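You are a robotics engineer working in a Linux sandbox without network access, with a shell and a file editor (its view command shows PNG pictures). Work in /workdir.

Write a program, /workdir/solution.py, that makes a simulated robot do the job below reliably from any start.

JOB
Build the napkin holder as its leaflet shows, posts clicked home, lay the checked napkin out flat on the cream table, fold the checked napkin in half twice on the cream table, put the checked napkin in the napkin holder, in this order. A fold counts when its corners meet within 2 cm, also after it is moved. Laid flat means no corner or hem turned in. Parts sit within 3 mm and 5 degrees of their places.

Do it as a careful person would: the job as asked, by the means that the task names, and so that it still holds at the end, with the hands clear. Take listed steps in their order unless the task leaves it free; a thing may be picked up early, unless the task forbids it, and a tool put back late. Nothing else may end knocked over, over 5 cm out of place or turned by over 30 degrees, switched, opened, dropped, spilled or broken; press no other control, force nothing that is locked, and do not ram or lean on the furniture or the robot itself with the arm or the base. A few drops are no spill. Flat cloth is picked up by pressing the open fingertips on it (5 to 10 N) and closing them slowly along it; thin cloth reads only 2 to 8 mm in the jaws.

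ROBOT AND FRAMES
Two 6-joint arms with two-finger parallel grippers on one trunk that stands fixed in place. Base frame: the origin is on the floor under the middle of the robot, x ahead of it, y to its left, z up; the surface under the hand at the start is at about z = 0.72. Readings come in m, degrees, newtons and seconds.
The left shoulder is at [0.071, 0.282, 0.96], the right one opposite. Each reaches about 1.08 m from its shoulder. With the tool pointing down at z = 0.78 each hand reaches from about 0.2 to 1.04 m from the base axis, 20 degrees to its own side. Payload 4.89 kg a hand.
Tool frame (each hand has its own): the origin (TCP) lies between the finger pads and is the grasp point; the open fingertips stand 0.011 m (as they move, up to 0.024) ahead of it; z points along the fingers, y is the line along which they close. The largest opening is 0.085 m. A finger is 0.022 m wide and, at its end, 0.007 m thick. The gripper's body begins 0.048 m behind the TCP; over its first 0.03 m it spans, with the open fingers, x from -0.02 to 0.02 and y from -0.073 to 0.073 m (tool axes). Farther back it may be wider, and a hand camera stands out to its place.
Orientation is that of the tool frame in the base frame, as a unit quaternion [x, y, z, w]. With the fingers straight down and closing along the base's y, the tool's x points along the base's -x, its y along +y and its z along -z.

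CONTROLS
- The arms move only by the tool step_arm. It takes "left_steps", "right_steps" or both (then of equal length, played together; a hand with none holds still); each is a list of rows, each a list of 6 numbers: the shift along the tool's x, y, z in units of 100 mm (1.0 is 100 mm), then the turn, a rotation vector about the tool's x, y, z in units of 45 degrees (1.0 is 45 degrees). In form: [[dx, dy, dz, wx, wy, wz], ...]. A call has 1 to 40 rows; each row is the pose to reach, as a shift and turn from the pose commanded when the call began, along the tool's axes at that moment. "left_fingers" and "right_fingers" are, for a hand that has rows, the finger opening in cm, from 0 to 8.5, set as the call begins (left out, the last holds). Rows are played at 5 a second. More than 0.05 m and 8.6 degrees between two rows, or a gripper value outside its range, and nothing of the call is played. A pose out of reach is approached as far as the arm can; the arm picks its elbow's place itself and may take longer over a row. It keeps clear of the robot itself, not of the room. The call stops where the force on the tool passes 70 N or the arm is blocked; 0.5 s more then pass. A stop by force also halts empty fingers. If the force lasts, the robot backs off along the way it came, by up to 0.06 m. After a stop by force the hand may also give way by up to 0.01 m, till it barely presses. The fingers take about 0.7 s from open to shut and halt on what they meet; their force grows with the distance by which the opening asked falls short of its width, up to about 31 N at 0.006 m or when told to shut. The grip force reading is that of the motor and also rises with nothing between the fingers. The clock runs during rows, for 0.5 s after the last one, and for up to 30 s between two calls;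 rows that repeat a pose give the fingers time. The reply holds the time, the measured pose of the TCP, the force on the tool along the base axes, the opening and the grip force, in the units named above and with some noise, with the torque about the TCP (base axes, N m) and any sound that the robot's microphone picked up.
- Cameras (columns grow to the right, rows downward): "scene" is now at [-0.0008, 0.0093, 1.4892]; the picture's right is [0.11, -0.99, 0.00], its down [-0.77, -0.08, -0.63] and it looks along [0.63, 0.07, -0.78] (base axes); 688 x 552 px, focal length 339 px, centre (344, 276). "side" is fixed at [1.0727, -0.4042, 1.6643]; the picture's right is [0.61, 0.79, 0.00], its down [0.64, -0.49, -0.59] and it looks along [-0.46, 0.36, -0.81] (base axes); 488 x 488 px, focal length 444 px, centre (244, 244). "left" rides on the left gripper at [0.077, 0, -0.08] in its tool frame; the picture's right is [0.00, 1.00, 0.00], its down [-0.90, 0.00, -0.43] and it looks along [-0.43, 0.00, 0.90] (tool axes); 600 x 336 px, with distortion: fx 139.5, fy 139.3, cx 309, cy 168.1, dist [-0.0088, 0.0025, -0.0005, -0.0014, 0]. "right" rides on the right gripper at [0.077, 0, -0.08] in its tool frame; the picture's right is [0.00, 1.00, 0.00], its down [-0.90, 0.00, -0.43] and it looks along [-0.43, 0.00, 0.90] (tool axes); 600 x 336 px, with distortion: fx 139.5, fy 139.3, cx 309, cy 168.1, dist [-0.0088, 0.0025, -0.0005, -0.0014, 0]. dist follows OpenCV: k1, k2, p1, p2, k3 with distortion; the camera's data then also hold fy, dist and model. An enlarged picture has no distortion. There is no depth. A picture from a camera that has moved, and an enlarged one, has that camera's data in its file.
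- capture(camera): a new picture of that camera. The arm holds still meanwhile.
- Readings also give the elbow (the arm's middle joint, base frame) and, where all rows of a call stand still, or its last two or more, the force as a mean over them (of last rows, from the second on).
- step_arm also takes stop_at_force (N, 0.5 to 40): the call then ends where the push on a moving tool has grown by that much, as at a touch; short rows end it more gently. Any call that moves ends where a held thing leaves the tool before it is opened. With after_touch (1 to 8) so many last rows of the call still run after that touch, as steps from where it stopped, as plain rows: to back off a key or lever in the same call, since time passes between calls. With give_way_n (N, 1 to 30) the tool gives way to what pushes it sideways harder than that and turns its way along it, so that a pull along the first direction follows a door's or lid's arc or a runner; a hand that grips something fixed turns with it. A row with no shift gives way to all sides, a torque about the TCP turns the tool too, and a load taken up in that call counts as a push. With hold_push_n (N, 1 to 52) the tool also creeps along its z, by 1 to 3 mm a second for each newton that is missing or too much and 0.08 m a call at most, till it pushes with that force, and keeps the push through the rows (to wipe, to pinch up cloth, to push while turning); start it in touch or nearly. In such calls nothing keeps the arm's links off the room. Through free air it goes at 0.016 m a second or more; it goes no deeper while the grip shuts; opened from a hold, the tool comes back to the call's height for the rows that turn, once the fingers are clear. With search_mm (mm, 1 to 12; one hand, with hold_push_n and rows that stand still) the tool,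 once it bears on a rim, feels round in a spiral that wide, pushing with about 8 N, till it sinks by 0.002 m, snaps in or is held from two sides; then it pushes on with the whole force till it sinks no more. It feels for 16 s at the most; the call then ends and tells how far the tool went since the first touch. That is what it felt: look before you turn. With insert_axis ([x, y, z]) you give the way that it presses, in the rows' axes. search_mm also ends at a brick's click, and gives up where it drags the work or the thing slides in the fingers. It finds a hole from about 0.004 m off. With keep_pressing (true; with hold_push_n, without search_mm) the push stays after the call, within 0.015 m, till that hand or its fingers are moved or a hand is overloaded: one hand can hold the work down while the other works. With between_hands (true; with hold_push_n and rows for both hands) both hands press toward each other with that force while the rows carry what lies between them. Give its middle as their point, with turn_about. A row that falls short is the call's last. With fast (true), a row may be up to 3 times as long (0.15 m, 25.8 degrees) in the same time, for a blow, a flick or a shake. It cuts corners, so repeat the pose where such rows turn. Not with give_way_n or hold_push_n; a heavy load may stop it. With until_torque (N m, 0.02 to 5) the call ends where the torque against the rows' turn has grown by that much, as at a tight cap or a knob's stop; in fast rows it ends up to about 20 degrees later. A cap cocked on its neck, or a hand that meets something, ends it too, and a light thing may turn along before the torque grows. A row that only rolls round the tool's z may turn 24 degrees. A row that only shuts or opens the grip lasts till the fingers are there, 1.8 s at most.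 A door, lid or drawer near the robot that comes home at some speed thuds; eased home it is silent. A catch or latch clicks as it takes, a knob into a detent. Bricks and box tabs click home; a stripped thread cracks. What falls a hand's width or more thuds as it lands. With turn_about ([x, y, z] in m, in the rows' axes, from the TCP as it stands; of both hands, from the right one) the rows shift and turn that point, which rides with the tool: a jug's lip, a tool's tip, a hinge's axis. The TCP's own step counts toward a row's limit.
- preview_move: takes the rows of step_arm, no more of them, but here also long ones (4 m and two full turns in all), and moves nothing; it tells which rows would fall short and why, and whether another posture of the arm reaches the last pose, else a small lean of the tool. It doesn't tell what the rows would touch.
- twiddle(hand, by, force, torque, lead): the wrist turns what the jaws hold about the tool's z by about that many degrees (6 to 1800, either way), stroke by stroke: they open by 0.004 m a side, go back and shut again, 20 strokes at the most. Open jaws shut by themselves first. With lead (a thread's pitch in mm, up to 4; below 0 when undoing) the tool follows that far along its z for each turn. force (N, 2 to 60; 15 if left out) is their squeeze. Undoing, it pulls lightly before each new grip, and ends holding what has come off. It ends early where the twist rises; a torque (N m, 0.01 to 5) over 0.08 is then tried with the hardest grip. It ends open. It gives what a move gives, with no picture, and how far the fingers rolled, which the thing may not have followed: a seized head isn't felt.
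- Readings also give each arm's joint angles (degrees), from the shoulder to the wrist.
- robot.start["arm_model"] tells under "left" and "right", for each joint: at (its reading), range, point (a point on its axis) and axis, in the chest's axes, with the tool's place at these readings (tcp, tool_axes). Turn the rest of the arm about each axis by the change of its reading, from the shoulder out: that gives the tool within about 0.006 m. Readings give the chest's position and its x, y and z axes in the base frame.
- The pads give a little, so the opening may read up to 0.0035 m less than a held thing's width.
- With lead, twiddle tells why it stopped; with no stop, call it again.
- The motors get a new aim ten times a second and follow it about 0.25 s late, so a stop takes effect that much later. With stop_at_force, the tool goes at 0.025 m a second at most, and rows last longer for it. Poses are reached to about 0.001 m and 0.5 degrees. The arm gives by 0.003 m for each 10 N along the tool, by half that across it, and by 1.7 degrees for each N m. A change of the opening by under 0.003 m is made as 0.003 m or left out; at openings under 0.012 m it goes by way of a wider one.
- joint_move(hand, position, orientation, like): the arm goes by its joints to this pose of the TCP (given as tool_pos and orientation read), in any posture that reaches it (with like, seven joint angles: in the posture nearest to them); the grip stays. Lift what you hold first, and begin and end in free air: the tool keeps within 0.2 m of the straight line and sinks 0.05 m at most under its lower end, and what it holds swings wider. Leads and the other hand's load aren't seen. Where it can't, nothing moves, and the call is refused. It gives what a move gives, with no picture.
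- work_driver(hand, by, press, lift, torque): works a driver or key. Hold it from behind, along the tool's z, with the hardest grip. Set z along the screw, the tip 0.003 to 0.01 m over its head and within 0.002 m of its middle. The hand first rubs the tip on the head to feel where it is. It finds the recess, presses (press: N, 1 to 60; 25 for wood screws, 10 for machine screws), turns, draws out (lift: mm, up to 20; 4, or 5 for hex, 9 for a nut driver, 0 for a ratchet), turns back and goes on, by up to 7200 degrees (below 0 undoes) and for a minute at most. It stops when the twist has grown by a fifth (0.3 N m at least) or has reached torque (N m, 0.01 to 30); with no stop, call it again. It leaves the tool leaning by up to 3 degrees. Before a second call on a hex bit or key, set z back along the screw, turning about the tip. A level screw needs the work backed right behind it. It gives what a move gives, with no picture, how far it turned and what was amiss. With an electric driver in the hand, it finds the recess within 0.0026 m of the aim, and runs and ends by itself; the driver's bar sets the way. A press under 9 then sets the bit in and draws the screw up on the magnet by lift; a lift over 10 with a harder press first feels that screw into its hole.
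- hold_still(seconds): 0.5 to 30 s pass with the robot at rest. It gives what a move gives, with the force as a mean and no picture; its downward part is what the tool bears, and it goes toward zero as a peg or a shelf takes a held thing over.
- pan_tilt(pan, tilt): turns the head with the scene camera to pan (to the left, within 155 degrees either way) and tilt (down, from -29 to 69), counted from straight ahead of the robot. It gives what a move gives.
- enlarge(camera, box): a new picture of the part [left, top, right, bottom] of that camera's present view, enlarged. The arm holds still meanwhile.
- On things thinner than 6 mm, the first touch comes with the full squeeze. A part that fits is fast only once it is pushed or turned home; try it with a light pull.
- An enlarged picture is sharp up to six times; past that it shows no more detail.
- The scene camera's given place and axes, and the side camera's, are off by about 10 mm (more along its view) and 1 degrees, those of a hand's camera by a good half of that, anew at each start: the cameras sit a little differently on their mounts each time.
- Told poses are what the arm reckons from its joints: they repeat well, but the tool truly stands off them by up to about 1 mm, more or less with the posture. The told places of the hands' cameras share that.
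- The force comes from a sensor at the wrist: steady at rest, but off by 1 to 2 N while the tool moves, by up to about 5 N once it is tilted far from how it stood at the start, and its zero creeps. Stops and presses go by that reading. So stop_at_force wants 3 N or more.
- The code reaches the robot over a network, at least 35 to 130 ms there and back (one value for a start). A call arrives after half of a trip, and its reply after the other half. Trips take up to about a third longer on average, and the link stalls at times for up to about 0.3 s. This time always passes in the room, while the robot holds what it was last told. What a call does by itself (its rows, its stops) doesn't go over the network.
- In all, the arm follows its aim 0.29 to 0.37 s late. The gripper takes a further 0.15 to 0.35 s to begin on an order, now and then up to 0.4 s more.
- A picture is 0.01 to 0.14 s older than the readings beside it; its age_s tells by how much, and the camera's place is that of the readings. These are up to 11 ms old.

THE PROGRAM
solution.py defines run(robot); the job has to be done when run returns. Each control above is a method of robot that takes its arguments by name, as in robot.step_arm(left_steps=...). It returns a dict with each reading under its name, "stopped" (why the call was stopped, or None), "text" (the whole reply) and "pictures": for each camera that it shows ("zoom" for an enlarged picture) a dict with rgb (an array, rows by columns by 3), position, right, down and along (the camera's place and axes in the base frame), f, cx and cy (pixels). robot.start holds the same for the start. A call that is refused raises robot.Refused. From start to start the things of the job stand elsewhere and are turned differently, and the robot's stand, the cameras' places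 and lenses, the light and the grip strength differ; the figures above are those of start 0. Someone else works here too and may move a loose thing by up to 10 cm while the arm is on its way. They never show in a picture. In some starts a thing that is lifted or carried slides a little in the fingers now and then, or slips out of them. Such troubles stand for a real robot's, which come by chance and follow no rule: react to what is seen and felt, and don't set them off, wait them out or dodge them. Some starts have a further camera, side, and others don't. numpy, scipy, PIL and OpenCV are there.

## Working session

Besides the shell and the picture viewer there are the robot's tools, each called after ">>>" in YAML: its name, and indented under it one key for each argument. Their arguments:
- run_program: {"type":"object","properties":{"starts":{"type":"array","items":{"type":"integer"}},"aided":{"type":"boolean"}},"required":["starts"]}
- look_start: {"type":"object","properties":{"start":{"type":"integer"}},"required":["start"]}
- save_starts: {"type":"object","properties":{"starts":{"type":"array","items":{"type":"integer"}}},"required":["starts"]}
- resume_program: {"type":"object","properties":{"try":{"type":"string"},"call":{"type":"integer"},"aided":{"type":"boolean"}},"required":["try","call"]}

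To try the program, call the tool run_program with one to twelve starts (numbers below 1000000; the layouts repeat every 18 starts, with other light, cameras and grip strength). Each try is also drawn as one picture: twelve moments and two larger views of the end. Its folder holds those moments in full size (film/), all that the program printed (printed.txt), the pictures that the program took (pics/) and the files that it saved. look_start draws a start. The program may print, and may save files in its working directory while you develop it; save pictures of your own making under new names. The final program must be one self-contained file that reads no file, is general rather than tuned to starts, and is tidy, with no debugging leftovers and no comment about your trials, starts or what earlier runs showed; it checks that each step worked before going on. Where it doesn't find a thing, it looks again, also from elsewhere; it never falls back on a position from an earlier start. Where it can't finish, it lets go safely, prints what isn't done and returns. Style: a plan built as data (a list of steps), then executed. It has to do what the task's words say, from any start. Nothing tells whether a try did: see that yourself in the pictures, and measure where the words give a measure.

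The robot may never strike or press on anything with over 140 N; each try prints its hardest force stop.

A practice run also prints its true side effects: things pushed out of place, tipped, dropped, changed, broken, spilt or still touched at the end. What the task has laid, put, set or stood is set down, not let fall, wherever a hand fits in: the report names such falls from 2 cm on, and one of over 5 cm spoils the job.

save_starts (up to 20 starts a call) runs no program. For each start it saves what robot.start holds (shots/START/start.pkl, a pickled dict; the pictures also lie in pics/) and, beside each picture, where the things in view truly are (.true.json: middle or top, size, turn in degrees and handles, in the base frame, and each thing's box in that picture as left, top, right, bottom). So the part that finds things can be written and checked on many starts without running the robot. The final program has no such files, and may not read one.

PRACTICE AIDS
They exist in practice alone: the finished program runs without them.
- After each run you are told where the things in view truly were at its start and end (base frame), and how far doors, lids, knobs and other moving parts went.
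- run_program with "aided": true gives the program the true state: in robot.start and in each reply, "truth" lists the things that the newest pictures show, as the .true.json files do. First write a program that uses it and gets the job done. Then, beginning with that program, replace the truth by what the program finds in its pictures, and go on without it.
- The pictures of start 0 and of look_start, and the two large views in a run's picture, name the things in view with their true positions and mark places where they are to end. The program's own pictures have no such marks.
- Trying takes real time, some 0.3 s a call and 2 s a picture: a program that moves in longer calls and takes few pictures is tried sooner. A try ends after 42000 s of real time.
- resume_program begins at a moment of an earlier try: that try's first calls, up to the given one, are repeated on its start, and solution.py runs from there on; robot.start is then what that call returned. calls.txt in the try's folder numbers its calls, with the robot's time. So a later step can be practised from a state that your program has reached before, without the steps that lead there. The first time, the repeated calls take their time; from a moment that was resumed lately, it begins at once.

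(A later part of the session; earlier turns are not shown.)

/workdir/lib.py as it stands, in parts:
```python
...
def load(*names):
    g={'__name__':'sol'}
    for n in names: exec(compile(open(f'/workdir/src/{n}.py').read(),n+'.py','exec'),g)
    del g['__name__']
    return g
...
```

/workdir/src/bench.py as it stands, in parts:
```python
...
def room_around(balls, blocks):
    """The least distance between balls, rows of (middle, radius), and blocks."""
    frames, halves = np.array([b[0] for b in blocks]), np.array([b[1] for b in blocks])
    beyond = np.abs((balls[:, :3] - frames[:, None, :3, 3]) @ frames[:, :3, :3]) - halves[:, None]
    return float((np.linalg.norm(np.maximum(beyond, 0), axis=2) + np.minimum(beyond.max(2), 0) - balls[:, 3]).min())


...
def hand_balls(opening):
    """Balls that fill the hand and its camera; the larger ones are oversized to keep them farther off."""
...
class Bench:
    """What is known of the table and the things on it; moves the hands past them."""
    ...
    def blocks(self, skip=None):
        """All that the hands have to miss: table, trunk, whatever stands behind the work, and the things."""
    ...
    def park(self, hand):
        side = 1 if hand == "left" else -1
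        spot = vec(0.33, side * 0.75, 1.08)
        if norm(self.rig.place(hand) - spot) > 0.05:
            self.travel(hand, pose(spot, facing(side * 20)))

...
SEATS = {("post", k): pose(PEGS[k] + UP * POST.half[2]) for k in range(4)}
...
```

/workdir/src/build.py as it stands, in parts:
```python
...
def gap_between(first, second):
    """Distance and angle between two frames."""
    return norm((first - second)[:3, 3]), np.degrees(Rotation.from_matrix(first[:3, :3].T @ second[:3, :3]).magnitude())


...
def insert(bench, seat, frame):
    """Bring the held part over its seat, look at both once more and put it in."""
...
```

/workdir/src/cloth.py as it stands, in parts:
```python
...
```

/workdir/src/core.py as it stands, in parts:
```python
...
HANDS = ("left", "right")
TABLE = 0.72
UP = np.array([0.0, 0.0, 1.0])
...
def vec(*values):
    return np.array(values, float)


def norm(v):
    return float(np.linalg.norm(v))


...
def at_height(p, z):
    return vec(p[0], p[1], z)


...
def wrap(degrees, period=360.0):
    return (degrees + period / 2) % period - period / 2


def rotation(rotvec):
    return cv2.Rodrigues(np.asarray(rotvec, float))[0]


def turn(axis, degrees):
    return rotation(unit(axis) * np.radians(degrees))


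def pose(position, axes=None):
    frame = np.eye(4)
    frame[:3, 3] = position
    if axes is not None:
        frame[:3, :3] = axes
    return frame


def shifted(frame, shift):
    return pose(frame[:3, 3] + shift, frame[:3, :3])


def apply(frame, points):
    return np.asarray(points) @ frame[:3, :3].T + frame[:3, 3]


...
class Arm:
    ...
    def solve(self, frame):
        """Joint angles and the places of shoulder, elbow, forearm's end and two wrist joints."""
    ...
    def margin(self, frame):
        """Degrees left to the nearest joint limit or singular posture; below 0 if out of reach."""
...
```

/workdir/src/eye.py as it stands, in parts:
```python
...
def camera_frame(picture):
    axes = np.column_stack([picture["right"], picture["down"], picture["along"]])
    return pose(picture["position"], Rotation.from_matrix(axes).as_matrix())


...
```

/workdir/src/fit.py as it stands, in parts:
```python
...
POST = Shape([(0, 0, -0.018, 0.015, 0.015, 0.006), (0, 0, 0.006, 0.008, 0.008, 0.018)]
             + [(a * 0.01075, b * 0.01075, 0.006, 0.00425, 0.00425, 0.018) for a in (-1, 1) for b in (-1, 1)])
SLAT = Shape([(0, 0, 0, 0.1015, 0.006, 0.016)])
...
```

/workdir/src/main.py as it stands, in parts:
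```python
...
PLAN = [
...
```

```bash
    check_holder(bench)
    plan, free = map_table(bench)
    places, holder = plan.grid(), bench.holder[:3, 3]
    behind = places[~free & (inside(bench.table, places) > 0.04) & (places[..., 0] > bench.back)]
    bench.back_end = behind[:, 1].max(initial=-2.0) + 0.03

    def clear(middle, half):
        low, high = (np.rint(plan.cells(middle + side * vec(*half, 0))).astype(int) for side in (-1, 1))
        return min(low) >= 0 and free[low[0]:high[0] + 1, low[1]:high[1] + 1].mean() > 0.995

    runs = [run for run in np.arange(0, 0.6, 0.01) if clear(holder - LEFT * (run + 0.15), (0.1, 0.03))]
    run = 0.01 * sum(np.isclose(runs, 0.01 * np.arange(len(runs))))
    spots = [spot for spot in places[free] if holder[1] - run < spot[1] - 0.36 and clear(spot, (0.17, 0.21))]
    if not spots:
        raise Trouble("there is no room on the table for the napkin")

    def cost(spot):
        shift = max(0, holder[1] - spot[1] + 0.41)
        return strain(bench, spot) + shift + 40 * max(0, shift - run) + 2 * (not clear(spot, (0.18, 0.24)))

    bench.spot = min(spots, key=cost)
    shift = min(run, holder[1] - bench.spot[1] + 0.41)
    note('room', bench.spot, 'run', run, 'shift', shift, 'back', bench.back, bench.back_end, 'holder', holder)
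    dbg_map(free)
    if shift > 0.02:
        pull_holder(bench, RIGHT_SLAT, -LEFT * shift)


def see_napkin(bench):
    """The napkin's outline on the table; where it is not all in view, the camera follows it or searches."""
    places = [bench.spot + LEFT * y for y in (0, 0.3, -0.3, -0.6)]
    middle, distance = bench.napkin if bench.napkin is not None else places[1], 0.46

    def allowed(points):
        hidden = (points[..., 0] > bench.back + 0.01) & (points[..., 1] < bench.back_end - 0.03)
        return (inside(bench.table, points) > -0.02) & ~on_holder(bench, points, 0.005) & ~hidden

    for _ in range(6):
        view = look_down(bench, middle, distance, 0.55 * distance)
        napkin, whole = trace(view, middle, allowed)
        dbg_cloth(bench, view, napkin, whole)
        if whole and norm(napkin.middle - middle) < 0.12:
            bench.napkin = at_height(napkin.middle, TABLE)
            return napkin
        if napkin is None and not places:
            break
        middle = places.pop(0) if napkin is None else at_height(napkin.middle, TABLE)
        distance = min(distance + 0.04, 0.56)
    raise Trouble("the napkin does not show on the table")


# ---------------------------------------------------------------- hands on cloth

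def touching(point, axes, opening=0.0):
    """The tool pose whose fingertips stand over the point, with their lowest edge at its height."""
    drop = 0.011 * abs(axes[2, 0]) + (opening / 2 + 0.007) * abs(axes[2, 1])
    return pose(point + UP * drop - axes[:, 2] * tip_reach(opening), axes)


def fingertips(bench, hand):
    return apply(bench.rig.tool(hand), UP * tip_reach(bench.rig.opening(hand)))


def reaching(bench, hand, point, axes, opening=0.0):
    """Like touching, with the tool swung out of these axes as little as the arm needs."""
    arm = bench.rig.arms[hand]
    pivot = direction(heading(point - arm.root) - 90)
    tools = [touching(point, turn(pivot, swing) @ axes, opening) for swing in (0, 10, -10, 20, -20, 30, 40, 50, 60)]
    return next((tool for tool in tools if arm.margin(tool) > 9), max(tools, key=arm.margin))


def contacts(bench, hand, point, across, yaw, opening):
    """The poses, cheapest first with their cost, that put both fingertips on the table about the point, to close
    along `across`; `yaw` is the turn of the hand that is preferred."""
    found, arm, blocks = [], bench.rig.arms[hand], bench.blocks()[1:]
    for side, tilt in itertools.product((90, -90), (0, 15, -15, 28, -28, 40, -40)):
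        axes = facing(heading(across) + side, tilt)
        tool = touching(at_height(point - axes[:, 0] * 0.011 * np.sign(tilt), TABLE), axes, opening)
        if min(bench.room(hand, shifted(tool, shift), 0.06, blocks) for shift in (across * 0.03, -across * 0.03, UP * 0.1)) > 0:
            found.append((abs(tilt) / 20 + (abs(arm.yaw(tool) - yaw) / 100) ** 2 + max(0, 12 - arm.margin(tool)) / 8, tool))
    return sorted(found, key=lambda contact: contact[0])


def apart(bench, tools):
    """The least distance between the two hands and wrists in these poses."""
    balls = []
    for hand, tool in tools.items():
        own, joints = hand_balls(0.06), bench.rig.arms[hand].solve(tool)[1]
        balls.append(np.r_[np.c_[apply(tool, own[:, :3]), own[:, 3]], np.c_[joints[2:], np.full(3, 0.07)]])
    first, second = balls[0][:, None], balls[1]
    return (np.linalg.norm((first - second)[..., :3], axis=2) - (first + second)[..., 3]).min()


def both_contacts(bench, points, acrosses, opening):
    """The cheapest pair of contacts for the two hands, with their cameras outside, as (cost, tools)."""
    turned = heading(points[0] - points[1]) - 90
    options = [contacts(bench, hand, point, across, turned - 90 * SIDES[hand], opening)[:4]
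               for hand, point, across in zip(HANDS, points, acrosses)]
    pairs = [(left[0] + right[0], dict(zip(HANDS, (left[1], right[1])))) for left, right in itertools.product(*options)]
    return min((pair for pair in pairs if apart(bench, pair[1]) > 0.015), key=lambda pair: pair[0], default=(np.inf, None))


def hover(bench, tools, opening):
    """Bring one hand or both to 0.1 m over these poses."""
    rig = bench.rig
    if len(tools) == 1:
        bench.take_over(*tools)
    else:
        across = unit(at_height((tools["left"] - tools["right"])[:3, 3], 0))
        for hand in sorted(HANDS, key=lambda hand: abs(rig.place(hand)[1])):
            waiting = apply(tools[hand], UP * TIP) + across * 0.08 * SIDES[hand] + UP * 0.14
            bench.travel(hand, reaching(bench, hand, waiting, tools[hand][:3, :3]), fingers=opening)
    for hand, tool in tools.items():
        bench.travel(hand, shifted(tool, UP * 0.1), fingers=opening)


def check_unmoved(bench, hand, napkin):
    """Make sure, from close by, that the napkin still lies as it was seen."""
    view, rim = bench.eyes[hand].look(napkin.rim), napkin.rim[::5]
    rim = rim[np.linalg.norm(rim - fingertips(bench, hand), axis=1) < 0.22]
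    inward = np.array([unit(napkin.middle - point) for point in rim])
    within, beyond = blueness(view, rim + inward * 0.016), blueness(view, rim - inward * 0.016)
    wrong = np.sum(within < 0.1) + np.sum(beyond > 0.35)
    note('unmoved', wrong, np.isfinite(within).sum())
    if wrong > 0.2 * np.isfinite(within).sum():
        raise Trouble("the napkin is no longer where it was")


def press_on(bench, tools):
    """Lower the fingertips from above these poses till they press on the cloth."""
    rig = bench.rig
    rig.follow({hand: [shifted(tool, UP * 0.025)] for hand, tool in tools.items()}, speed=0.12)
    rig.follow({hand: [shifted(tool, UP * 0.002)] for hand, tool in tools.items()}, speed=0.025, stop_at_force=6)
    rig.stay(list(tools), 4, hold_push_n=6)


def holding(bench, hand):
    return 0.0007 < bench.rig.opening(hand) < 0.02


def pinch(bench, tools, drags):
    """Pinch the cloth up; while it shuts, each hand moves by its drag."""
    rig = bench.rig
    press_on(bench, tools)
    longest = max(norm(drag) for drag in drags.values())
    rig.follow({hand: [shifted(rig.tool(hand), drags[hand])] for hand in tools}, speed=max(longest / 4, 0.001),
               rest=1, fingers=0, hold_push_n=6)
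    note('pinch', [rig.opening(hand) for hand in tools])
    if not all(holding(bench, hand) for hand in tools):
        release(bench, list(tools), 0.06, UP * 0.012, UP * 0.1)
        raise Trouble("the fingers did not catch the cloth")


def release(bench, hands, opening, *shifts):
    """Open the fingers and draw them off the cloth."""
    rig = bench.rig
    rig.stay(hands, 5, fingers=opening)
    rig.follow({hand: [shifted(rig.tool(hand), shift) for shift in shifts] for hand in hands}, speed=0.1)


def carry(bench, stops, speed):
    """Move the cloth through the stops, each a tool pose by hand."""
    reply = bench.rig.follow({hand: [stop[hand] for stop in stops] for hand in stops[0]}, speed=speed)
    if reply["stopped"] or not all(holding(bench, hand) for hand in stops[0]):
        raise Trouble("the cloth has slipped from the fingers")


def abreast(bench, middle, half, bearing, axes, opening=0.0):
    """Poses for hands that hold the cloth at `half` from the middle, on a line of that bearing; `axes` is by hand."""
    return {hand: reaching(bench, hand, middle + direction(bearing) * half * SIDES[hand], axes[hand], opening)
            for hand in axes}


def held_line(bench, hands):
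    """The middle, on the table, of what the hands hold, half their distance and the bearing of the line between."""
    first, last = (at_height(fingertips(bench, hand), TABLE) for hand in (hands[0], hands[-1]))
    return (first + last) / 2, norm(first - last) / 2, heading(first - last)


def put_cloth_down(bench):
    """Lay whatever cloth the hands still hold on the free spot, and let go."""
    rig = bench.rig
    hands = [hand for hand in HANDS if holding(bench, hand)]
    if not hands:
        return
    for hand in set(HANDS) - set(hands):
        rig.nudge(hand, UP * 0.08)
        bench.park(hand)
    middle, half, bearing = held_line(bench, hands)
    axes, height = {hand: facing(rig.arms[hand].yaw(rig.tool(hand))) for hand in hands}, 0.42
    stops = [abreast(bench, place, half, bearing, axes, 0.06) for place in
             (middle + UP * height, bench.spot + vec(-0.12, 0, height), bench.spot + vec(0.08, 0, 0.025))]
    for stop in stops:
        rig.follow({hand: [stop[hand]] for hand in hands}, speed=0.15)
    release(bench, hands, 0.06, UP * 0.12)
    bench.napkin, bench.trail, bench.folds = bench.spot, -AHEAD, 0


# ---------------------------------------------------------------- laying the napkin out flat

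BITE = 0.055


def bites(bench, napkin, inset):
    """Where the fingers could pinch a tip of the outline, as (merit, tip, middle of the fingers, way out)."""
    found = []
    for tip, out, sharpness in napkin.tips():
        point = tip - out * (inset + BITE / 2)
        while inside(bench.table, point + out * BITE / 2) < 0.012 and norm(point - tip) < 0.1:
            point = point - out * 0.005
        if napkin.depth(point - out * (BITE / 2 + 0.005))[0] > 0.004:
            trailing = 0 if bench.trail is None else ramp((tip - napkin.middle) @ bench.trail, -0.1, 0.2)
            found.append((sharpness + trailing + 2 * norm(tip - napkin.middle), tip, point, out))
    return sorted(found, key=lambda bite: -bite[0])


def best_pair(bench, napkin, choices):
    """The two bites that most look like the ends of one hem, as (merit, tools, ways out)."""
    best = (-np.inf, None, None)
    for left, right in itertools.permutations(choices[:7], 2):
        chord = left[1] - right[1]
        if abs(heading(chord) - 90) < 70 and 0.14 < norm(chord) < SIDE + 0.025:
            merit = left[0] + right[0] + 1.5 * napkin.hemness(left[1], right[1]) + 3 * norm(chord)
            if merit > best[0]:
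                cost, tools = both_contacts(bench, (left[2], right[2]), (left[3], right[3]), BITE)
                best = max(best, (merit - 0.15 * cost, tools, dict(zip(HANDS, (left[3], right[3])))), key=lambda b: b[0])
    return best


def spread_with_one_hand(bench, choices):
    """Hang the napkin from one tip, which untangles it, and draw it out across the table."""
    options = [(0.3 * cost - merit, hand, tool, out) for merit, _, point, out in choices[:3] for hand in HANDS
               for cost, tool in contacts(bench, hand, point, out, 0, BITE)[:1]]
    if not options:
        raise Trouble("no hand reaches the napkin")
    _, hand, tool, out = min(options, key=lambda option: option[0])
    dbg_plan('one', {hand: tool})
    hover(bench, {hand: tool}, BITE)
    pinch(bench, {hand: tool}, {hand: -out * BITE / 2})
    way, start = -LEFT * SIDES[hand], held_line(bench, [hand])[0]
    middle = vec(np.clip(0.62, bench.spot[0] - 0.03, bench.spot[0] + 0.03), bench.spot[1], TABLE)
    axes = facing(bench.rig.arms[hand].yaw(tool))
    carry(bench, [{hand: reaching(bench, hand, start + UP * z, axes)} for z in (0.15, 0.3, 0.46)], 0.15)
    carry(bench, [{hand: reaching(bench, hand, middle + way * s + UP * z, facing(0), 0.06)}
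                  for s, z in ((-0.23, 0.46), (-0.23, 0.39), (0.16, 0.04), (0.2, 0.018))], 0.15)
    release(bench, [hand], 0.06, UP * 0.12)
    bench.napkin, bench.trail = middle, -way


def spread_with_both_hands(bench, tools, outs):
    """Hang the napkin taut between the hands and draw it onto the table, away from the robot."""
    rig, spot = bench.rig, bench.spot
    dbg_plan('two', tools)
    hover(bench, tools, BITE)
    pinch(bench, tools, {hand: -outs[hand] * BITE / 2 for hand in HANDS})
    start, half, bearing = held_line(bench, HANDS)
    yaws = {hand: rig.arms[hand].yaw(tools[hand]) for hand in HANDS}
    end = spot + AHEAD * 0.105
    hang = vec(max(end[0] - 0.4, 0.25), end[1], TABLE)
    above = vec(max(hang[0], spot[0] - 0.1), end[1], TABLE)

    def lifted(share, z):
        axes = {hand: facing(yaw + share * (-90 * SIDES[hand] - yaw)) for hand, yaw in yaws.items()}
        return abreast(bench, start + share * (above - start) + UP * z, half, bearing + share * (90 - bearing), axes)

    carry(bench, [lifted(0, 0.06), lifted(0.3, 0.2), lifted(0.65, 0.33), lifted(1, 0.41)], 0.15)
    rig.follow({hand: [shifted(rig.tool(hand), LEFT * side * max(0.17 - half, 0.01))] for hand, side in SIDES.items()},
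               speed=0.025, stop_at_force=3)
    half = max(half, held_line(bench, HANDS)[1] - 0.004)
    note('span', round(2 * half, 3))
    carry(bench, [abreast(bench, place + UP * z, half, 90, {hand: facing(-yaw * side) for hand, side in SIDES.items()}, opening)
                  for place, z, yaw, opening in ((hang, 0.41, 90, 0), (hang, 0.32, 90, 0), (hang + (end - hang) * 0.45, 0.19, 75, 0),
                                                 (end - AHEAD * 0.04, 0.05, 55, 0), (end, 0.008, 45, 0.06))], 0.15)
    release(bench, HANDS, 0.06, UP * 0.12)
    bench.napkin, bench.trail = spot, -AHEAD


def spread(bench, napkin, first):
    """Take the napkin up by its tips and lay it out anew; it takes deeper bites where the fingers miss."""
    choices = bites(bench, napkin, 0.02 if first else 0.013)
    _, tools, outs = (0, None, None) if first else best_pair(bench, napkin, choices)
    if tools is None:
        spread_with_one_hand(bench, choices)
    else:
        spread_with_both_hands(bench, tools, outs)


def sweep(bench, napkin, gap, point, out):
    """Smooth the cloth out to the point: one fingertip holds it down while the other strokes outward."""
    rig, narrow, wide = bench.rig, 0.014, 0.084
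    point = point + (napkin.corners.mean(0) - point - out * (out @ (napkin.corners.mean(0) - point))) * 0.06
    farthest = np.clip(2 * gap + 0.012, 0.068, 0.17)
    for back in np.linspace(farthest, 0.068, 1 + int(np.ceil((farthest - 0.075) / 0.05))):
        start = point - out * (back - narrow / 2)
        options = [(cost + 2 * (rig.place(hand)[2] > TABLE + 0.2), hand, tool) for hand in HANDS
                   for cost, tool in contacts(bench, hand, start + out * 0.02, out, rig.arms[hand].yaw(rig.tool(hand)), narrow)[:1]]
        if not options:
            return
        _, hand, tool = min(options, key=lambda option: option[0])
        tool = shifted(tool, -out * 0.02)
        dbg_plan('sweep', {hand: tool})
        bench.take_over(hand)
        bench.travel(hand, shifted(tool, UP * 0.06), fingers=narrow)
        press_on(bench, {hand: tool})
        rig.nudge(hand, out * (wide - narrow) / 2, speed=0.015, fingers=wide, hold_push_n=6)
        rig.nudge(hand, UP * 0.06, speed=0.12)


def smooth(bench, napkin):
    """Sweep out what is turned in on top, for as long as that helps; the corners are always swept."""
    swept = False
    for _ in range(4):
        if not napkin.roughly_square or napkin.flat and swept:
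            break
        gaps, chosen = napkin.gaps(), []
        for gap in sorted(gaps, key=lambda gap: -gap[0]):
            if gap[0] > 0.009 and all(norm(gap[1] - other[1]) > 0.1 for other in chosen):
                chosen.append(gap)
        if not swept:
            chosen += [gap for gap in gaps[:4] if all(norm(gap[1] - other[1]) > 0.02 for other in chosen)]
        for gap in sorted(chosen, key=lambda gap: gap[1][1] < napkin.middle[1]):
            sweep(bench, napkin, *gap)
        before, napkin, swept = napkin, see_napkin(bench), True
        if napkin.share < before.share + 0.004 and not before.flat:
            break
    return napkin


def lay_flat(bench):
    """Spread and smooth the napkin, round by round, till its whole square shows."""
    bench.folds, napkin = 0, see_napkin(bench)
    for _ in range(12):
        napkin = smooth(bench, napkin)
        if napkin.flat and inside(bench.table, napkin.rim).min() > 0 and fold_line(bench, napkin) is not None:
            return
        try:
            spread(bench, napkin, bench.trail is None)
        except Trouble as trouble:
            note('TROUBLE', trouble)
            put_cloth_down(bench)
        napkin = see_napkin(bench)
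    raise Trouble("the napkin does not come flat")


# ---------------------------------------------------------------- folding it and putting it away

FOLD_BITE = 0.06


def leaning(way, degrees):
    """The turn that swings the fingertips back against that way."""
    return turn(direction(heading(way) + 90), degrees)


def fold_line(bench, napkin):
    """Poses for the two hands near the ends of the napkin's middle line, or None."""
    corners = napkin.corners
    k = int(np.argmax((corners + np.roll(corners, -1, 0))[:, 1]))
    hems = [(corners[(k + i) % 4], corners[(k + i + 1) % 4]) for i in (0, 2)]
    ends = [(first + second) / 2 for first, second in hems]
    inward = unit(ends[1] - ends[0]) * 0.03
    return both_contacts(bench, (ends[0] + inward, ends[1] - inward), [unit(b - a) for a, b in hems], FOLD_BITE)[1]


def fold(bench, napkin, tools, middle, way):
    """Pinch up the napkin's middle line, so that its halves hang together, and lay it down that way about `middle`."""
    rig, hands = bench.rig, list(tools)
    dbg_plan('fold', tools)
    hover(bench, tools, FOLD_BITE)
    check_unmoved(bench, hands[0], napkin)
    pinch(bench, tools, {hand: np.zeros(3) for hand in hands})
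    bench.folds = -1
    start, half, bearing = held_line(bench, hands)
    yaws = {hand: rig.arms[hand].yaw(tools[hand]) for hand in hands}
    carry(bench, [abreast(bench, start + UP * 0.19, half, bearing, {hand: facing(yaw) for hand, yaw in yaws.items()})], 0.12)
    axes = {hand: facing(yaw + wrap(heading(way) + 90 - yaw, 180)) for hand, yaw in yaws.items()}
    carry(bench, [abreast(bench, middle + way * s + UP * z, half, 90, {hand: leaning(way, lean) @ axes[hand] for hand in hands})
                  for s, z, lean in ((-0.11, 0.19, 0), (-0.11, 0.16, 0), (-0.09, 0.125, 0), (0.02, 0.028, 20), (0.05, 0.008, 35))], 0.1)
    release(bench, hands, 0.02, way * 0.035 + UP * 0.02, way * 0.05 + UP * 0.1)
    bench.napkin, bench.trail = middle, -way


def fold_once(bench):
    napkin = see_napkin(bench)
    tools = fold_line(bench, napkin) if napkin.flat else None
    if tools is None:
        bench.folds = -1
        raise Trouble("the napkin no longer lies flat within reach")
    fold(bench, napkin, tools, vec(np.clip(0.66, bench.spot[0] - 0.06, bench.spot[0] + 0.08), bench.spot[1], TABLE), -AHEAD)
    if not see_napkin(bench).measures(SIDE, SIDE / 2):
        raise Trouble("the halves do not meet")
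    bench.folds = 1


def fold_again(bench):
    napkin = see_napkin(bench)
    middle, long, _ = napkin.box()
    options = contacts(bench, "right", middle, unit(long), 0, FOLD_BITE) if napkin.measures(SIDE, SIDE / 2) else []
    if not options:
        bench.folds = -1
        raise Trouble("the napkin no longer lies folded within reach")
    fold(bench, napkin, {"right": options[0][1]}, vec(np.clip(0.62, bench.spot[0] - 0.06, bench.spot[0] + 0.06), bench.spot[1], TABLE), -LEFT)
    if not see_napkin(bench).measures(SIDE / 2, SIDE / 2):
        raise Trouble("the quarters do not meet")
    bench.folds = 2


def scoop(bench, napkin):
    """Take the folded napkin by its last fold, with one finger slid underneath so that all layers are held."""
    rig, opening = bench.rig, 0.04
    middle, *sides = napkin.box()
    side = max(sides, key=lambda side: abs(side[1]))
    out = -unit(side) * np.sign(side[1])
    edge = napkin.rim[np.argmin(np.linalg.norm(napkin.rim - middle - out * norm(side) / 2, axis=1))]
    axes = leaning(out, 48) @ facing(heading(out) + 90)
    low = axes[:, 1] * -np.sign(axes[2, 1])

    def lower_finger(outside, height):
        point = at_height(edge + out * outside, TABLE + height)
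        return pose(point - low * (opening / 2 + 0.007) - axes[:, 2] * tip_reach(opening), axes)

    if bench.room("right", lower_finger(0.03, 0.002), opening, bench.blocks()[1:]) < 0:
        bench.folds = -1
        raise Trouble("the hand can't get under the napkin's fold")
    hover(bench, {"right": lower_finger(0.03, 0)}, opening)
    check_unmoved(bench, "right", napkin)
    rig.move("right", lower_finger(0.03, 0.008), speed=0.1)
    rig.nudge("right", -UP * 0.015, speed=0.02, stop_at_force=3)
    height = rig.place("right")[2] - lower_finger(0, 0)[2, 3] + 0.001
    rig.move("right", lower_finger(-0.014, height), speed=0.03)
    rig.stay("right", 4, fingers=0)
    note('scoop', round(height * 1000, 1), rig.opening("right"))
    if not holding(bench, "right"):
        release(bench, ["right"], opening, out * 0.04 + UP * 0.01, out * 0.04 + UP * 0.1)
        raise Trouble("the fingers did not catch the fold")
    return out


def see_into_holder(bench):
    """The outline of the napkin in the holder, or None."""
    view = look_down(bench, bench.holder[:3, 3], 0.36, 0.17)
    napkin, _ = trace(view, bench.holder[:3, 3], lambda points: on_holder(bench, points, 0.08), PLATE_TOP + 0.008)
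    dbg_cloth(bench, view, napkin, True)
    return napkin


def put_away(bench):
    """Carry the folded napkin over to the holder and lay it in."""
    check_holder(bench, "right")
    napkin = see_napkin(bench)
    if not napkin.measures(SIDE / 2, SIDE / 2):
        bench.folds = -1
        raise Trouble("the napkin no longer lies folded")
    out = scoop(bench, napkin)
    bench.folds = -1

    def stops(origin, way, steps):
        return [{"right": reaching(bench, "right", origin + way * s + UP * z, leaning(way, lean) @ facing(heading(way) + 90))}
                for s, z, lean in steps]

    carry(bench, stops(held_line(bench, ["right"])[0], out, ((-0.03, 0.06, 35), (-0.11, 0.19, 0), (-0.11, 0.25, 0))), 0.1)
    way = -bench.holder[:3, 1]
    carry(bench, stops(bench.holder[:3, 3], way, ((-0.075, 0.24, 0), (-0.075, 0.155, 0), (-0.06, 0.125, 0),
                                                  (0.04, 0.04, 15), (0.063, 0.018, 22))), 0.1)
    release(bench, ["right"], 0.02, way * 0.018 + UP * 0.045, way * 0.018 + UP * 0.12)
    napkin = see_into_holder(bench)
    if napkin is None or not on_holder(bench, napkin.rim, -0.018).all():
        raise Trouble("the napkin does not lie in the holder")
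E
python3 - <<'E'
p='/workdir/src/eye.py'; s=open(p).read()
s=s.replace('''    def aim(self, target, distance, axes):
        """The tool pose with these axes whose camera has the target well in view."""
        return pose(target - axes @ (unit((-0.2, 0, 1))''','''    def aim(self, target, distance, axes, slope=0.2):
        """The tool pose with these axes whose camera sees the target, at that slope towards the fingers."""
        return pose(target - axes @ (unit((-slope, 0, 1))''')
open(p,'w').write(s)
p='/workdir/src/build.py'; s=open(p).read()
s=s.replace('''        bench.heap = block(at_height((heap.min(0) + heap.max(0)) / 2, TABLE), np.ptp(heap, axis=0) / 2 + (0, 0, 0.07))
''','''        bench.napkin = at_height((heap.min(0) + heap.max(0)) / 2, TABLE)
        bench.heap = block(bench.napkin, np.ptp(heap, axis=0) / 2 + (0, 0, 0.07))
''')
open(p,'w').write(s)
E
cat >> src/dev.py <<'E'
LAST = {}
def _px(napkin, p):
    c = napkin.plan.cells(p); return int((napkin.plan.count - c[1]) * 2), int((napkin.plan.count - c[0]) * 2)
def dbg_cloth(bench, view, napkin, whole):
    global DBG
    DBG = globals().get('DBG', 0) + 1
    t = truth(bench.rig, 'checked napkin'); t = t[0] if t else None
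    pickle.dump((dict(rgb=view.rgb, told=view.told, frame=view.frame, f=view.f, centre=view.centre, white=view.white, fingers=[(s.boxes, f) for s, f in view.fingers]), []), open(f'd{DBG:03d}_cloth.pkl', 'wb'))
    pickle.dump(dict(truth=t, table=bench.table, holder=bench.holder, spot=bench.spot, trail=bench.trail, back=(bench.back, bench.back_end), middle=None if napkin is None else napkin.middle, call=bench.rig.n), open(f'd{DBG:03d}_state.pk', 'wb'))
    if napkin is None:
        cv2.imwrite(f'c{DBG:03d}.jpg', view.rgb[:, :, ::-1]); return note('pic', DBG, 'no napkin')
    im = np.nan_to_num(napkin.plan.draw(view, view.rgb.astype(np.float32)))[::-1, ::-1, ::-1].astype(np.uint8)
    im = cv2.resize(im, None, fx=2, fy=2, interpolation=cv2.INTER_CUBIC)
    for p in napkin.rim[::3]: cv2.circle(im, _px(napkin, p), 1, (0, 255, 255), -1)
    sq = napkin.share > 0.6
    if sq: cv2.polylines(im, [np.array([_px(napkin, p) for p in napkin.corners])], True, (0, 160, 0), 1)
    for k, p in enumerate(t['own_corners'] if t else []): cv2.circle(im, _px(napkin, np.array(p)), 5, (0, 0, 255), 2); cv2.putText(im, str(k), _px(napkin, np.array(p) + (0.01, 0, 0)), 0, 0.6, (0, 0, 255), 2)
    _, a, b = napkin.box()
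    text = f"#{bench.rig.n} a={napkin.share:.3f} box={norm(a):.3f}x{norm(b):.3f}" + (f" gap={max(g[0] for g in napkin.gaps()):.3f} sq={int(napkin.roughly_square)}" if sq else '') + (f" open={t['lies_open']} top={t['top_z']}" if t else '')
    u, v = _px(napkin, napkin.middle); u, v = np.clip(u, 270, 630), np.clip(v, 270, 630)
    LAST.update(im=im, napkin=napkin, name=f'c{DBG:03d}.jpg', crop=(slice(v - 270, v + 270), slice(u - 270, u + 270)))
    cv2.putText(im, text, (u - 268, v + 262), 0, 0.48, (0, 0, 0), 3); cv2.putText(im, text, (u - 268, v + 262), 0, 0.48, (255, 255, 255), 1)
    cv2.imwrite(LAST['name'], im[LAST['crop']])
    c = np.array(t['own_corners']) if t else None
    note('cloth', DBG, text, '' if whole else 'CUT', '' if t is None else f"d={[round(1000 * norm(c[i] - c[j])) for i, j in ((0, 1), (1, 2), (2, 3), (3, 0), (0, 2), (1, 3))]} z={(1000 * (c[:, 2] - TABLE)).round().astype(int).tolist()}")
def dbg_plan(tag, tools):
    for hand, T in tools.items():
        p = apply(T, UP * 0.02); y = T[:3, 1] * (0.008 if tag == 'sweep' else 0.028)
        if LAST:
            cv2.line(LAST['im'], _px(LAST['napkin'], p - y), _px(LAST['napkin'], p + y), (255, 0, 255) if hand == 'left' else (0, 255, 0), 3)
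            cv2.imwrite(LAST['name'], LAST['im'][LAST['crop']])
    note(tag, [(h[0], T[:2, 3].round(3).tolist(), round(swing_and_yaw(T[:3, :3])[1]), round(np.degrees(np.arccos(min(1, -T[2, 2]))))) for h, T in tools.items()])
def dbg_map(free):
    cv2.imwrite('map.png', cv2.resize(free[::-1, ::-1].astype(np.uint8) * 255, None, fx=2, fy=2, interpolation=cv2.INTER_NEAREST))
E
cat > src/main.py <<'E'


# ---------------------------------------------------------------- the plan

Step = collections.namedtuple("Step", "name action arguments recovery attempts")


def recover_part(bench):
    sort_out_parts(bench)


def recover_napkin(bench):
    """Put the cloth down; tells the step to go back to if its folds are lost."""
    put_cloth_down(bench)
    return LAY_FLAT if bench.folds < 0 else None


def clear_hands(bench):
    for hand in HANDS:
        bench.park(hand)


LAY_FLAT = Step("lay the napkin out flat", lay_flat, (), recover_napkin, 2)
PLAN = [
    Step("find the base and its parts", get_bearings, (), None, 3),
    Step("click the far left post home", fit_part, (("post", 0),), recover_part, 5),
    Step("click the far right post home", fit_part, (("post", 3),), recover_part, 5),
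    Step("click the near left post home", fit_part, (("post", 1),), recover_part, 5),
    Step("click the near right post home", fit_part, (("post", 2),), recover_part, 5),
    Step("slide the left slat in", fit_part, (LEFT_SLAT,), recover_part, 5),
    Step("slide the right slat in", fit_part, (RIGHT_SLAT,), recover_part, 5),
    Step("slide the near slat in", fit_part, (NEAR_SLAT,), recover_part, 5),
    Step("slide the far slat in", fit_part, (FAR_SLAT,), recover_part, 5),
    Step("make room for the napkin", make_room, (), None, 3),
    LAY_FLAT,
    Step("fold the napkin in half", fold_once, (), recover_napkin, 5),
    Step("fold the napkin in half again", fold_again, (), recover_napkin, 5),
    Step("put the napkin in the holder", put_away, (), recover_napkin, 4),
    Step("take the hands away", clear_hands, (), None, 2),
]


def run(robot):
    bench, failures, index, recovery = Bench(robot), collections.Counter(), 0, None
    while index < len(PLAN):
        step = PLAN[index]
        try:
            earlier, recovery = recovery and recovery(bench), None
            if earlier:
                index = PLAN.index(earlier)
                continue
            note('STEP', step.name, round(time.time() - T0))
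            step.action(bench, *step.arguments)
            index += 1
        except (Trouble, robot.Refused) as trouble:
            print(f"{step.name}: {trouble}")
            note('TROUBLE', trouble)
            failures[index] += 1
            recovery = step.recovery
            if failures[index] >= step.attempts:
                print("Not done:", "; ".join(step.name for step in PLAN[index:]))
                return
    print("Done.", round(time.time() - T0))
E
sed -i 's/^import functools/import collections\nimport functools/' src/core.py
echo './mk.py core eye fit find outline bench build cloth dev main' > mkdev.sh; chmod +x mkdev.sh; ./mkdev.sh; grep -n "Refused" -r /workdir/src/*.py | head
```

```text
/workdir/src/main.py:55:        except (Trouble, robot.Refused) as trouble:
```

```bash
cd /workdir; mkdir -p tmp/mock; cat > mock.py <<'E'
"""offline kinematic mock of the cloth stage, for all layouts"""
import sys,os,pickle,time,traceback
sys.path.insert(0,'/workdir'); import lib
os.chdir('/workdir/tmp/mock')
g=lib.load('core','eye','fit','find','outline','bench','build','cloth','dev','main'); globals().update(g)
BASES={0:(.67,.046),1:(.79,.045),2:(.84,.045),3:(.69,.045),4:(.59,-.355),5:(.74,-.005),6:(.64,-.105),7:(.44,-.105),8:(.69,-.055),9:(.49,.145),10:(.84,-.305),11:(.84,-.205),13:(.89,.045),14:(.59,-.455),15:(.84,-.055),16:(.54,-.005)}
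class Robot:
    class Refused(Exception): pass
    def __init__(s,n):
        s.start=pickle.load(open(f'/workdir/shots/{n}/start.pkl','rb')); s.base=vec(*BASES[n],TABLE); s.holder=s.base.copy()
        s.T={h:pose(s.start[h+'_tool_pos'],Rotation.from_quat(s.start[h+'_orientation']).as_matrix()) for h in HANDS}; s.o={h:.085 for h in HANDS}; s.t=0
        s.mount={h:np.linalg.inv(s.T[h])@camera_frame(s.start['pictures'][h]) for h in HANDS}
        s.cloth=(s.base+(0,.4,0),20,.17,.13,0); s.bad=[]; s.minapart=1
    def reply(s,**k):
        r=dict(t=s.t,text='',stopped=None,**k)
        for h in HANDS: r.update({h+'_tool_pos':s.T[h][:3,3].copy(),h+'_orientation':Rotation.from_matrix(s.T[h][:3,:3]).as_quat(),h+'_opening':s.o[h],h+'_ft_force':[0,0,0],h+'_gripper_force':0})
        return r
    def step_arm(s,**k):
        T0={h:s.T[h].copy() for h in HANDS}; n=max(len(k.get(h+'_steps',[])) for h in HANDS)
        for i in range(n):
            for h in HANDS:
                if h+'_steps' not in k: continue
                r=np.array(k[h+'_steps'][i]); T=T0[h]@pose(r[:3]/10,rotation(r[3:]*np.pi/4)); d,a=gap_between(s.T[h],T)
                if d>.05 or a>8.6: s.bad.append(('row',h,round(d,3),round(a,1)))
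                s.T[h]=T; m=s.bench.rig.arms[h].margin(T)
                if m<2: s.bad.append((s.stage,h,T[:3,3].round(2).tolist(),round(m)))
                else:
                    b=hand_balls(round(s.o[h],3)).copy(); b[:,:3]=apply(T,b[:,:3]); rr=room_around(b,s.bench.blocks()[1:])
                    if rr<0.002: s.bad.append((s.stage,h,'room',T[:3,3].round(2).tolist(),round(rr,3)))
            if all(s.bench.rig.arms[h].solve(s.T[h]) is not None for h in HANDS):
                a=apart(s.bench,s.T)
                if a<0.005: s.bad.append((s.stage,'apart',round(a,3)))
            if k.get('stop_at_force')==3 and 'left_steps' in k and norm((s.T['left']-s.T['right'])[:3,3])>.235: break
        for h in HANDS:
            if h+'_fingers' in k: s.o[h]=max(k[h+'_fingers']/100,.002)
        s.t+=n/5+.6
        return s.reply()
    def enlarge(s,camera,box):
        C=s.T[camera]@s.mount[camera]; l,t,r,b=box; z=min(600/(r-l),332/(b-t)); f=139.5*z; cx=300-((l+r)/2-309)*z; cy=166-((t+b)/2-168)*z
        u,v=np.meshgrid(np.arange(600)+.5,np.arange(332)+.5); d=np.dstack([(u-cx)/f,(v-cy)/f,np.ones_like(u)])@C[:3,:3].T
        P=C[:3,3]+d*((TABLE-C[2,3])/np.minimum(d[...,2],-1e-3))[...,None]; Q=P-s.base
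        im=np.zeros((332,600,3))+(90,60,30); im[(Q[...,0]>-.245)&(Q[...,0]<.435)&(Q[...,1]<.66)]=(220,200,170)
        im[(Q[...,0]>.15)&(Q[...,1]<.05)&(Q[...,1]>-.4)]=(200,200,205); im[(abs(Q[...,1]+.72)<.13)&(abs(Q[...,0])<.1)]=(200,60,50)
        im[np.abs(P-s.bench.holder[:3,3])[...,:2].max(-1)<.127]=(80,75,72)
        c,yaw,a,b,cut=s.cloth; L=(P-c)@turn(UP,yaw); m=(abs(L[...,0])<a/2)&(abs(L[...,1])<b/2)&(L[...,0]+L[...,1]<(a+b)/2-cut)
        im[m]=(70,110,170); im[m&((abs(wrap(L[...,0],.082))<.003)|(abs(wrap(L[...,1],.082))<.003))]=(205,200,215)
        return s.reply(pictures={'zoom':dict(rgb=im.astype(np.uint8),position=C[:3,3],right=C[:3,0],down=C[:3,1],along=C[:3,2],f=f,cx=cx,cy=cy)})
def test(n):
    r=Robot(n); b=r.bench=Bench(r); B=r.base; open('log.txt','w')
    b.holder=pose(B+UP*.012); b.fitted={s:(POST if s[0]=='post' else SLAT) for s in SEATS}; b.back=B[0]+.147
    b.table=np.array([B+vec(x,y,0) for x,y in((-.245,-.9),(.32,-.9),(.32,.66),(-.245,.66))]); b.napkin=r.cloth[0]
    for e in b.eyes.values(): e.white=np.log(vec(232,212,182))-np.log(vec(232,212,182)).mean()
    g['check_holder']=lambda *a:None
    def pull(bench,seat,shift): bench.holder=shifted(bench.holder,shift)
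    g['pull_holder']=pull
    def after(name,f):
        o=ORIG.setdefault(name,g[name])
        def w(*a):
            r.stage=name; x=o(*a); f(*a); r.stage='after '+name; return x
        g[name]=w
    def one(*a): r.cloth=(b.napkin,35,.26,.24,0)
    def two(*a): r.cloth=(b.spot,2,.326,.326,.05)
    def sw(*a): r.cloth=r.cloth[:4]+(0,)
    def fo(bench,nap,tools,mid,way): r.cloth=(mid,0,.164,.326 if len(tools)==2 else .164,0)
    def sc(*a): r.cloth=(at_height(b.holder[:3,3],TABLE),0,.16,.16,0)
    for k,f in dict(spread_with_one_hand=one,spread_with_both_hands=two,sweep=sw,fold=fo,scoop=sc).items(): after(k,f)
    r.stage='start'; t=time.time()
    try:
        for h in HANDS: b.park(h)
        for step in PLAN[9:]: step.action(b)
        res='ok'
    except Trouble as e: res=f'{step.name}: {e}'
    seen={}
    for x in r.bad: seen.setdefault(x[:3] if x[2]=='room' else x[:2],x)
    print(n,BASES[n],res,'spot',None if b.spot is None else b.spot[:2].round(2),'holder y',round(b.holder[1,3],2),'t',round(r.t),'cpu',round(time.time()-t),len(r.bad),list(seen.values())[:5],flush=True)
ORIG={}
for n in map(int,sys.argv[1:]) if sys.argv[1:] else BASES: test(n)
E
python3 mock.py 0 2>&1 | tail -20; grep ">>" tmp/mock/log.txt | cut -c1-200
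```

```text
0 (0.67, 0.046) ok spot [0.61 0.11] holder y -0.3 t 246 cpu 5 10 [('spread_with_both_hands', 'apart', np.float64(0.003))]
   >> pic 1 map
   >> pic 2 map
   >> pic 3 map
   >> room [0.61  0.106 0.72 ] run 0.41000000000000003 shift 0.35 back 0.8170000000000001 0.12600000000000008 holder [0.67  0.046 0.732]
   >> cloth 4 #11 a=0.205 box=0.168x0.130  
   >> one [('l', [0.634, 0.402], -25, 0)]
   >> pinch [0.002]
   >> cloth 5 #22 a=0.582 box=0.260x0.240  
   >> two [('l', [0.649, 0.236], -12, 0), ('r', [0.488, 0.127], 81, 15)]
   >> pinch [0.002, 0.002]
   >> span 0.232
   >> cloth 6 #38 a=0.966 box=0.324x0.324 gap=0.037 sq=1  
   >> sweep [('l', [0.712, 0.221], -46, 0)]
   >> sweep [('l', [0.725, 0.233], -46, 0)]
   >> sweep [('l', [0.488, 0.226], -128, 0)]
   >> sweep [('l', [0.491, -0.017], -38, 0)]
   >> sweep [('l', [0.736, -0.009], 45, 0)]
   >> cloth 7 #70 a=0.977 box=0.324x0.324 gap=0.006 sq=1  
   >> cloth 8 #72 a=0.977 box=0.324x0.324 gap=0.006 sq=1  
   >> fold [('l', [0.605, 0.24], -88, 0), ('r', [0.615, -0.028], 92, 0)]
   >> unmoved 0 47
   >> pinch [0.002, 0.002]
   >> cloth 9 #88 a=0.488 box=0.324x0.160  
   >> cloth 10 #90 a=0.489 box=0.324x0.160  
   >> fold [('r', [0.66, 0.106], 0, 0)]
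   >> unmoved 0 61
   >> pinch [0.002]
   >> cloth 11 #104 a=0.244 box=0.163x0.160  
   >> cloth 12 #106 a=0.244 box=0.163x0.160  
   >> unmoved 0 57
   >> scoop -6.0 0.002
   >> cloth 13 #119 a=0.260 box=0.168x0.168  
```

```bash
cd /workdir; python3 mock.py 2>&1 | cut -c1-420
```

```text
0 (0.67, 0.046) ok spot [0.61 0.11] holder y -0.3 t 246 cpu 5 10 [('spread_with_both_hands', 'apart', np.float64(0.003))]
1 (0.79, 0.045) ok spot [0.73 0.05] holder y -0.36 t 260 cpu 4 21 [('spread_with_both_hands', 'apart', np.float64(0.004))]
2 (0.84, 0.045) ok spot [0.78 0.05] holder y -0.36 t 268 cpu 4 16 [('spread_with_both_hands', 'apart', np.float64(-0.015))]
3 (0.69, 0.045) ok spot [0.63 0.1 ] holder y -0.31 t 248 cpu 5 22 [('spread_with_both_hands', 'apart', np.float64(0.004))]
4 (0.59, -0.355) ok spot [0.6  0.06] holder y -0.36 t 259 cpu 4 22 [('spread_with_both_hands', 'apart', np.float64(0.004))]
5 (0.74, -0.005) ok spot [0.68 0.03] holder y -0.38 t 258 cpu 4 22 [('spread_with_both_hands', 'apart', np.float64(0.004))]
6 (0.64, -0.105) ok spot [0.61 0.1 ] holder y -0.3 t 234 cpu 5 23 [('spread_with_both_hands', 'apart', np.float64(0.005))]
7 (0.44, -0.105) put the napkin in the holder: the hand can't get under the napkin's fold spot [0.57 0.19] holder y -0.22 t 213 cpu 4 38 [('spread_with_one_hand', 'left', 'room', [0.6, -0.01, 0.78], -0.001), ('spread_with_both_hands', 'apart', np.float64(0.005)), ('fold', 'right', 'room', [0.74, 0.06, 0.93], -0.006)]
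8 (0.69, -0.055) ok spot [0.63 0.09] holder y -0.32 t 246 cpu 5 22 [('spread_with_both_hands', 'apart', np.float64(0.003))]
9 (0.49, 0.145) lay the napkin out flat: the napkin does not come flat spot [0.55 0.43] holder y 0.02 t 86 cpu 4 0 []
10 (0.84, -0.305) ok spot [0.78 0.01] holder y -0.4 t 273 cpu 5 17 [('spread_with_both_hands', 'apart', np.float64(-0.008))]
11 (0.84, -0.205) ok spot [0.78 0.02] holder y -0.39 t 272 cpu 5 17 [('spread_with_both_hands', 'apart', np.float64(-0.007))]
13 (0.89, 0.045) ok spot [0.83 0.05] holder y -0.36 t 280 cpu 5 17 [('spread_with_both_hands', 'apart', np.float64(-0.017)), ('spread_with_both_hands', 'left', [0.94, 0.16, 0.87], -4)]
14 (0.59, -0.455) ok spot [ 0.59 -0.04] holder y -0.46 t 234 cpu 4 23 [('spread_with_both_hands', 'apart', np.float64(0.004))]
15 (0.84, -0.055) ok spot [0.78 0.01] holder y -0.4 t 270 cpu 5 17 [('spread_with_both_hands', 'apart', np.float64(-0.007))]
16 (0.54, -0.005) ok spot [0.61 0.28] holder y -0.13 t 247 cpu 5 22 [('spread_with_both_hands', 'apart', np.float64(0.004))]
```

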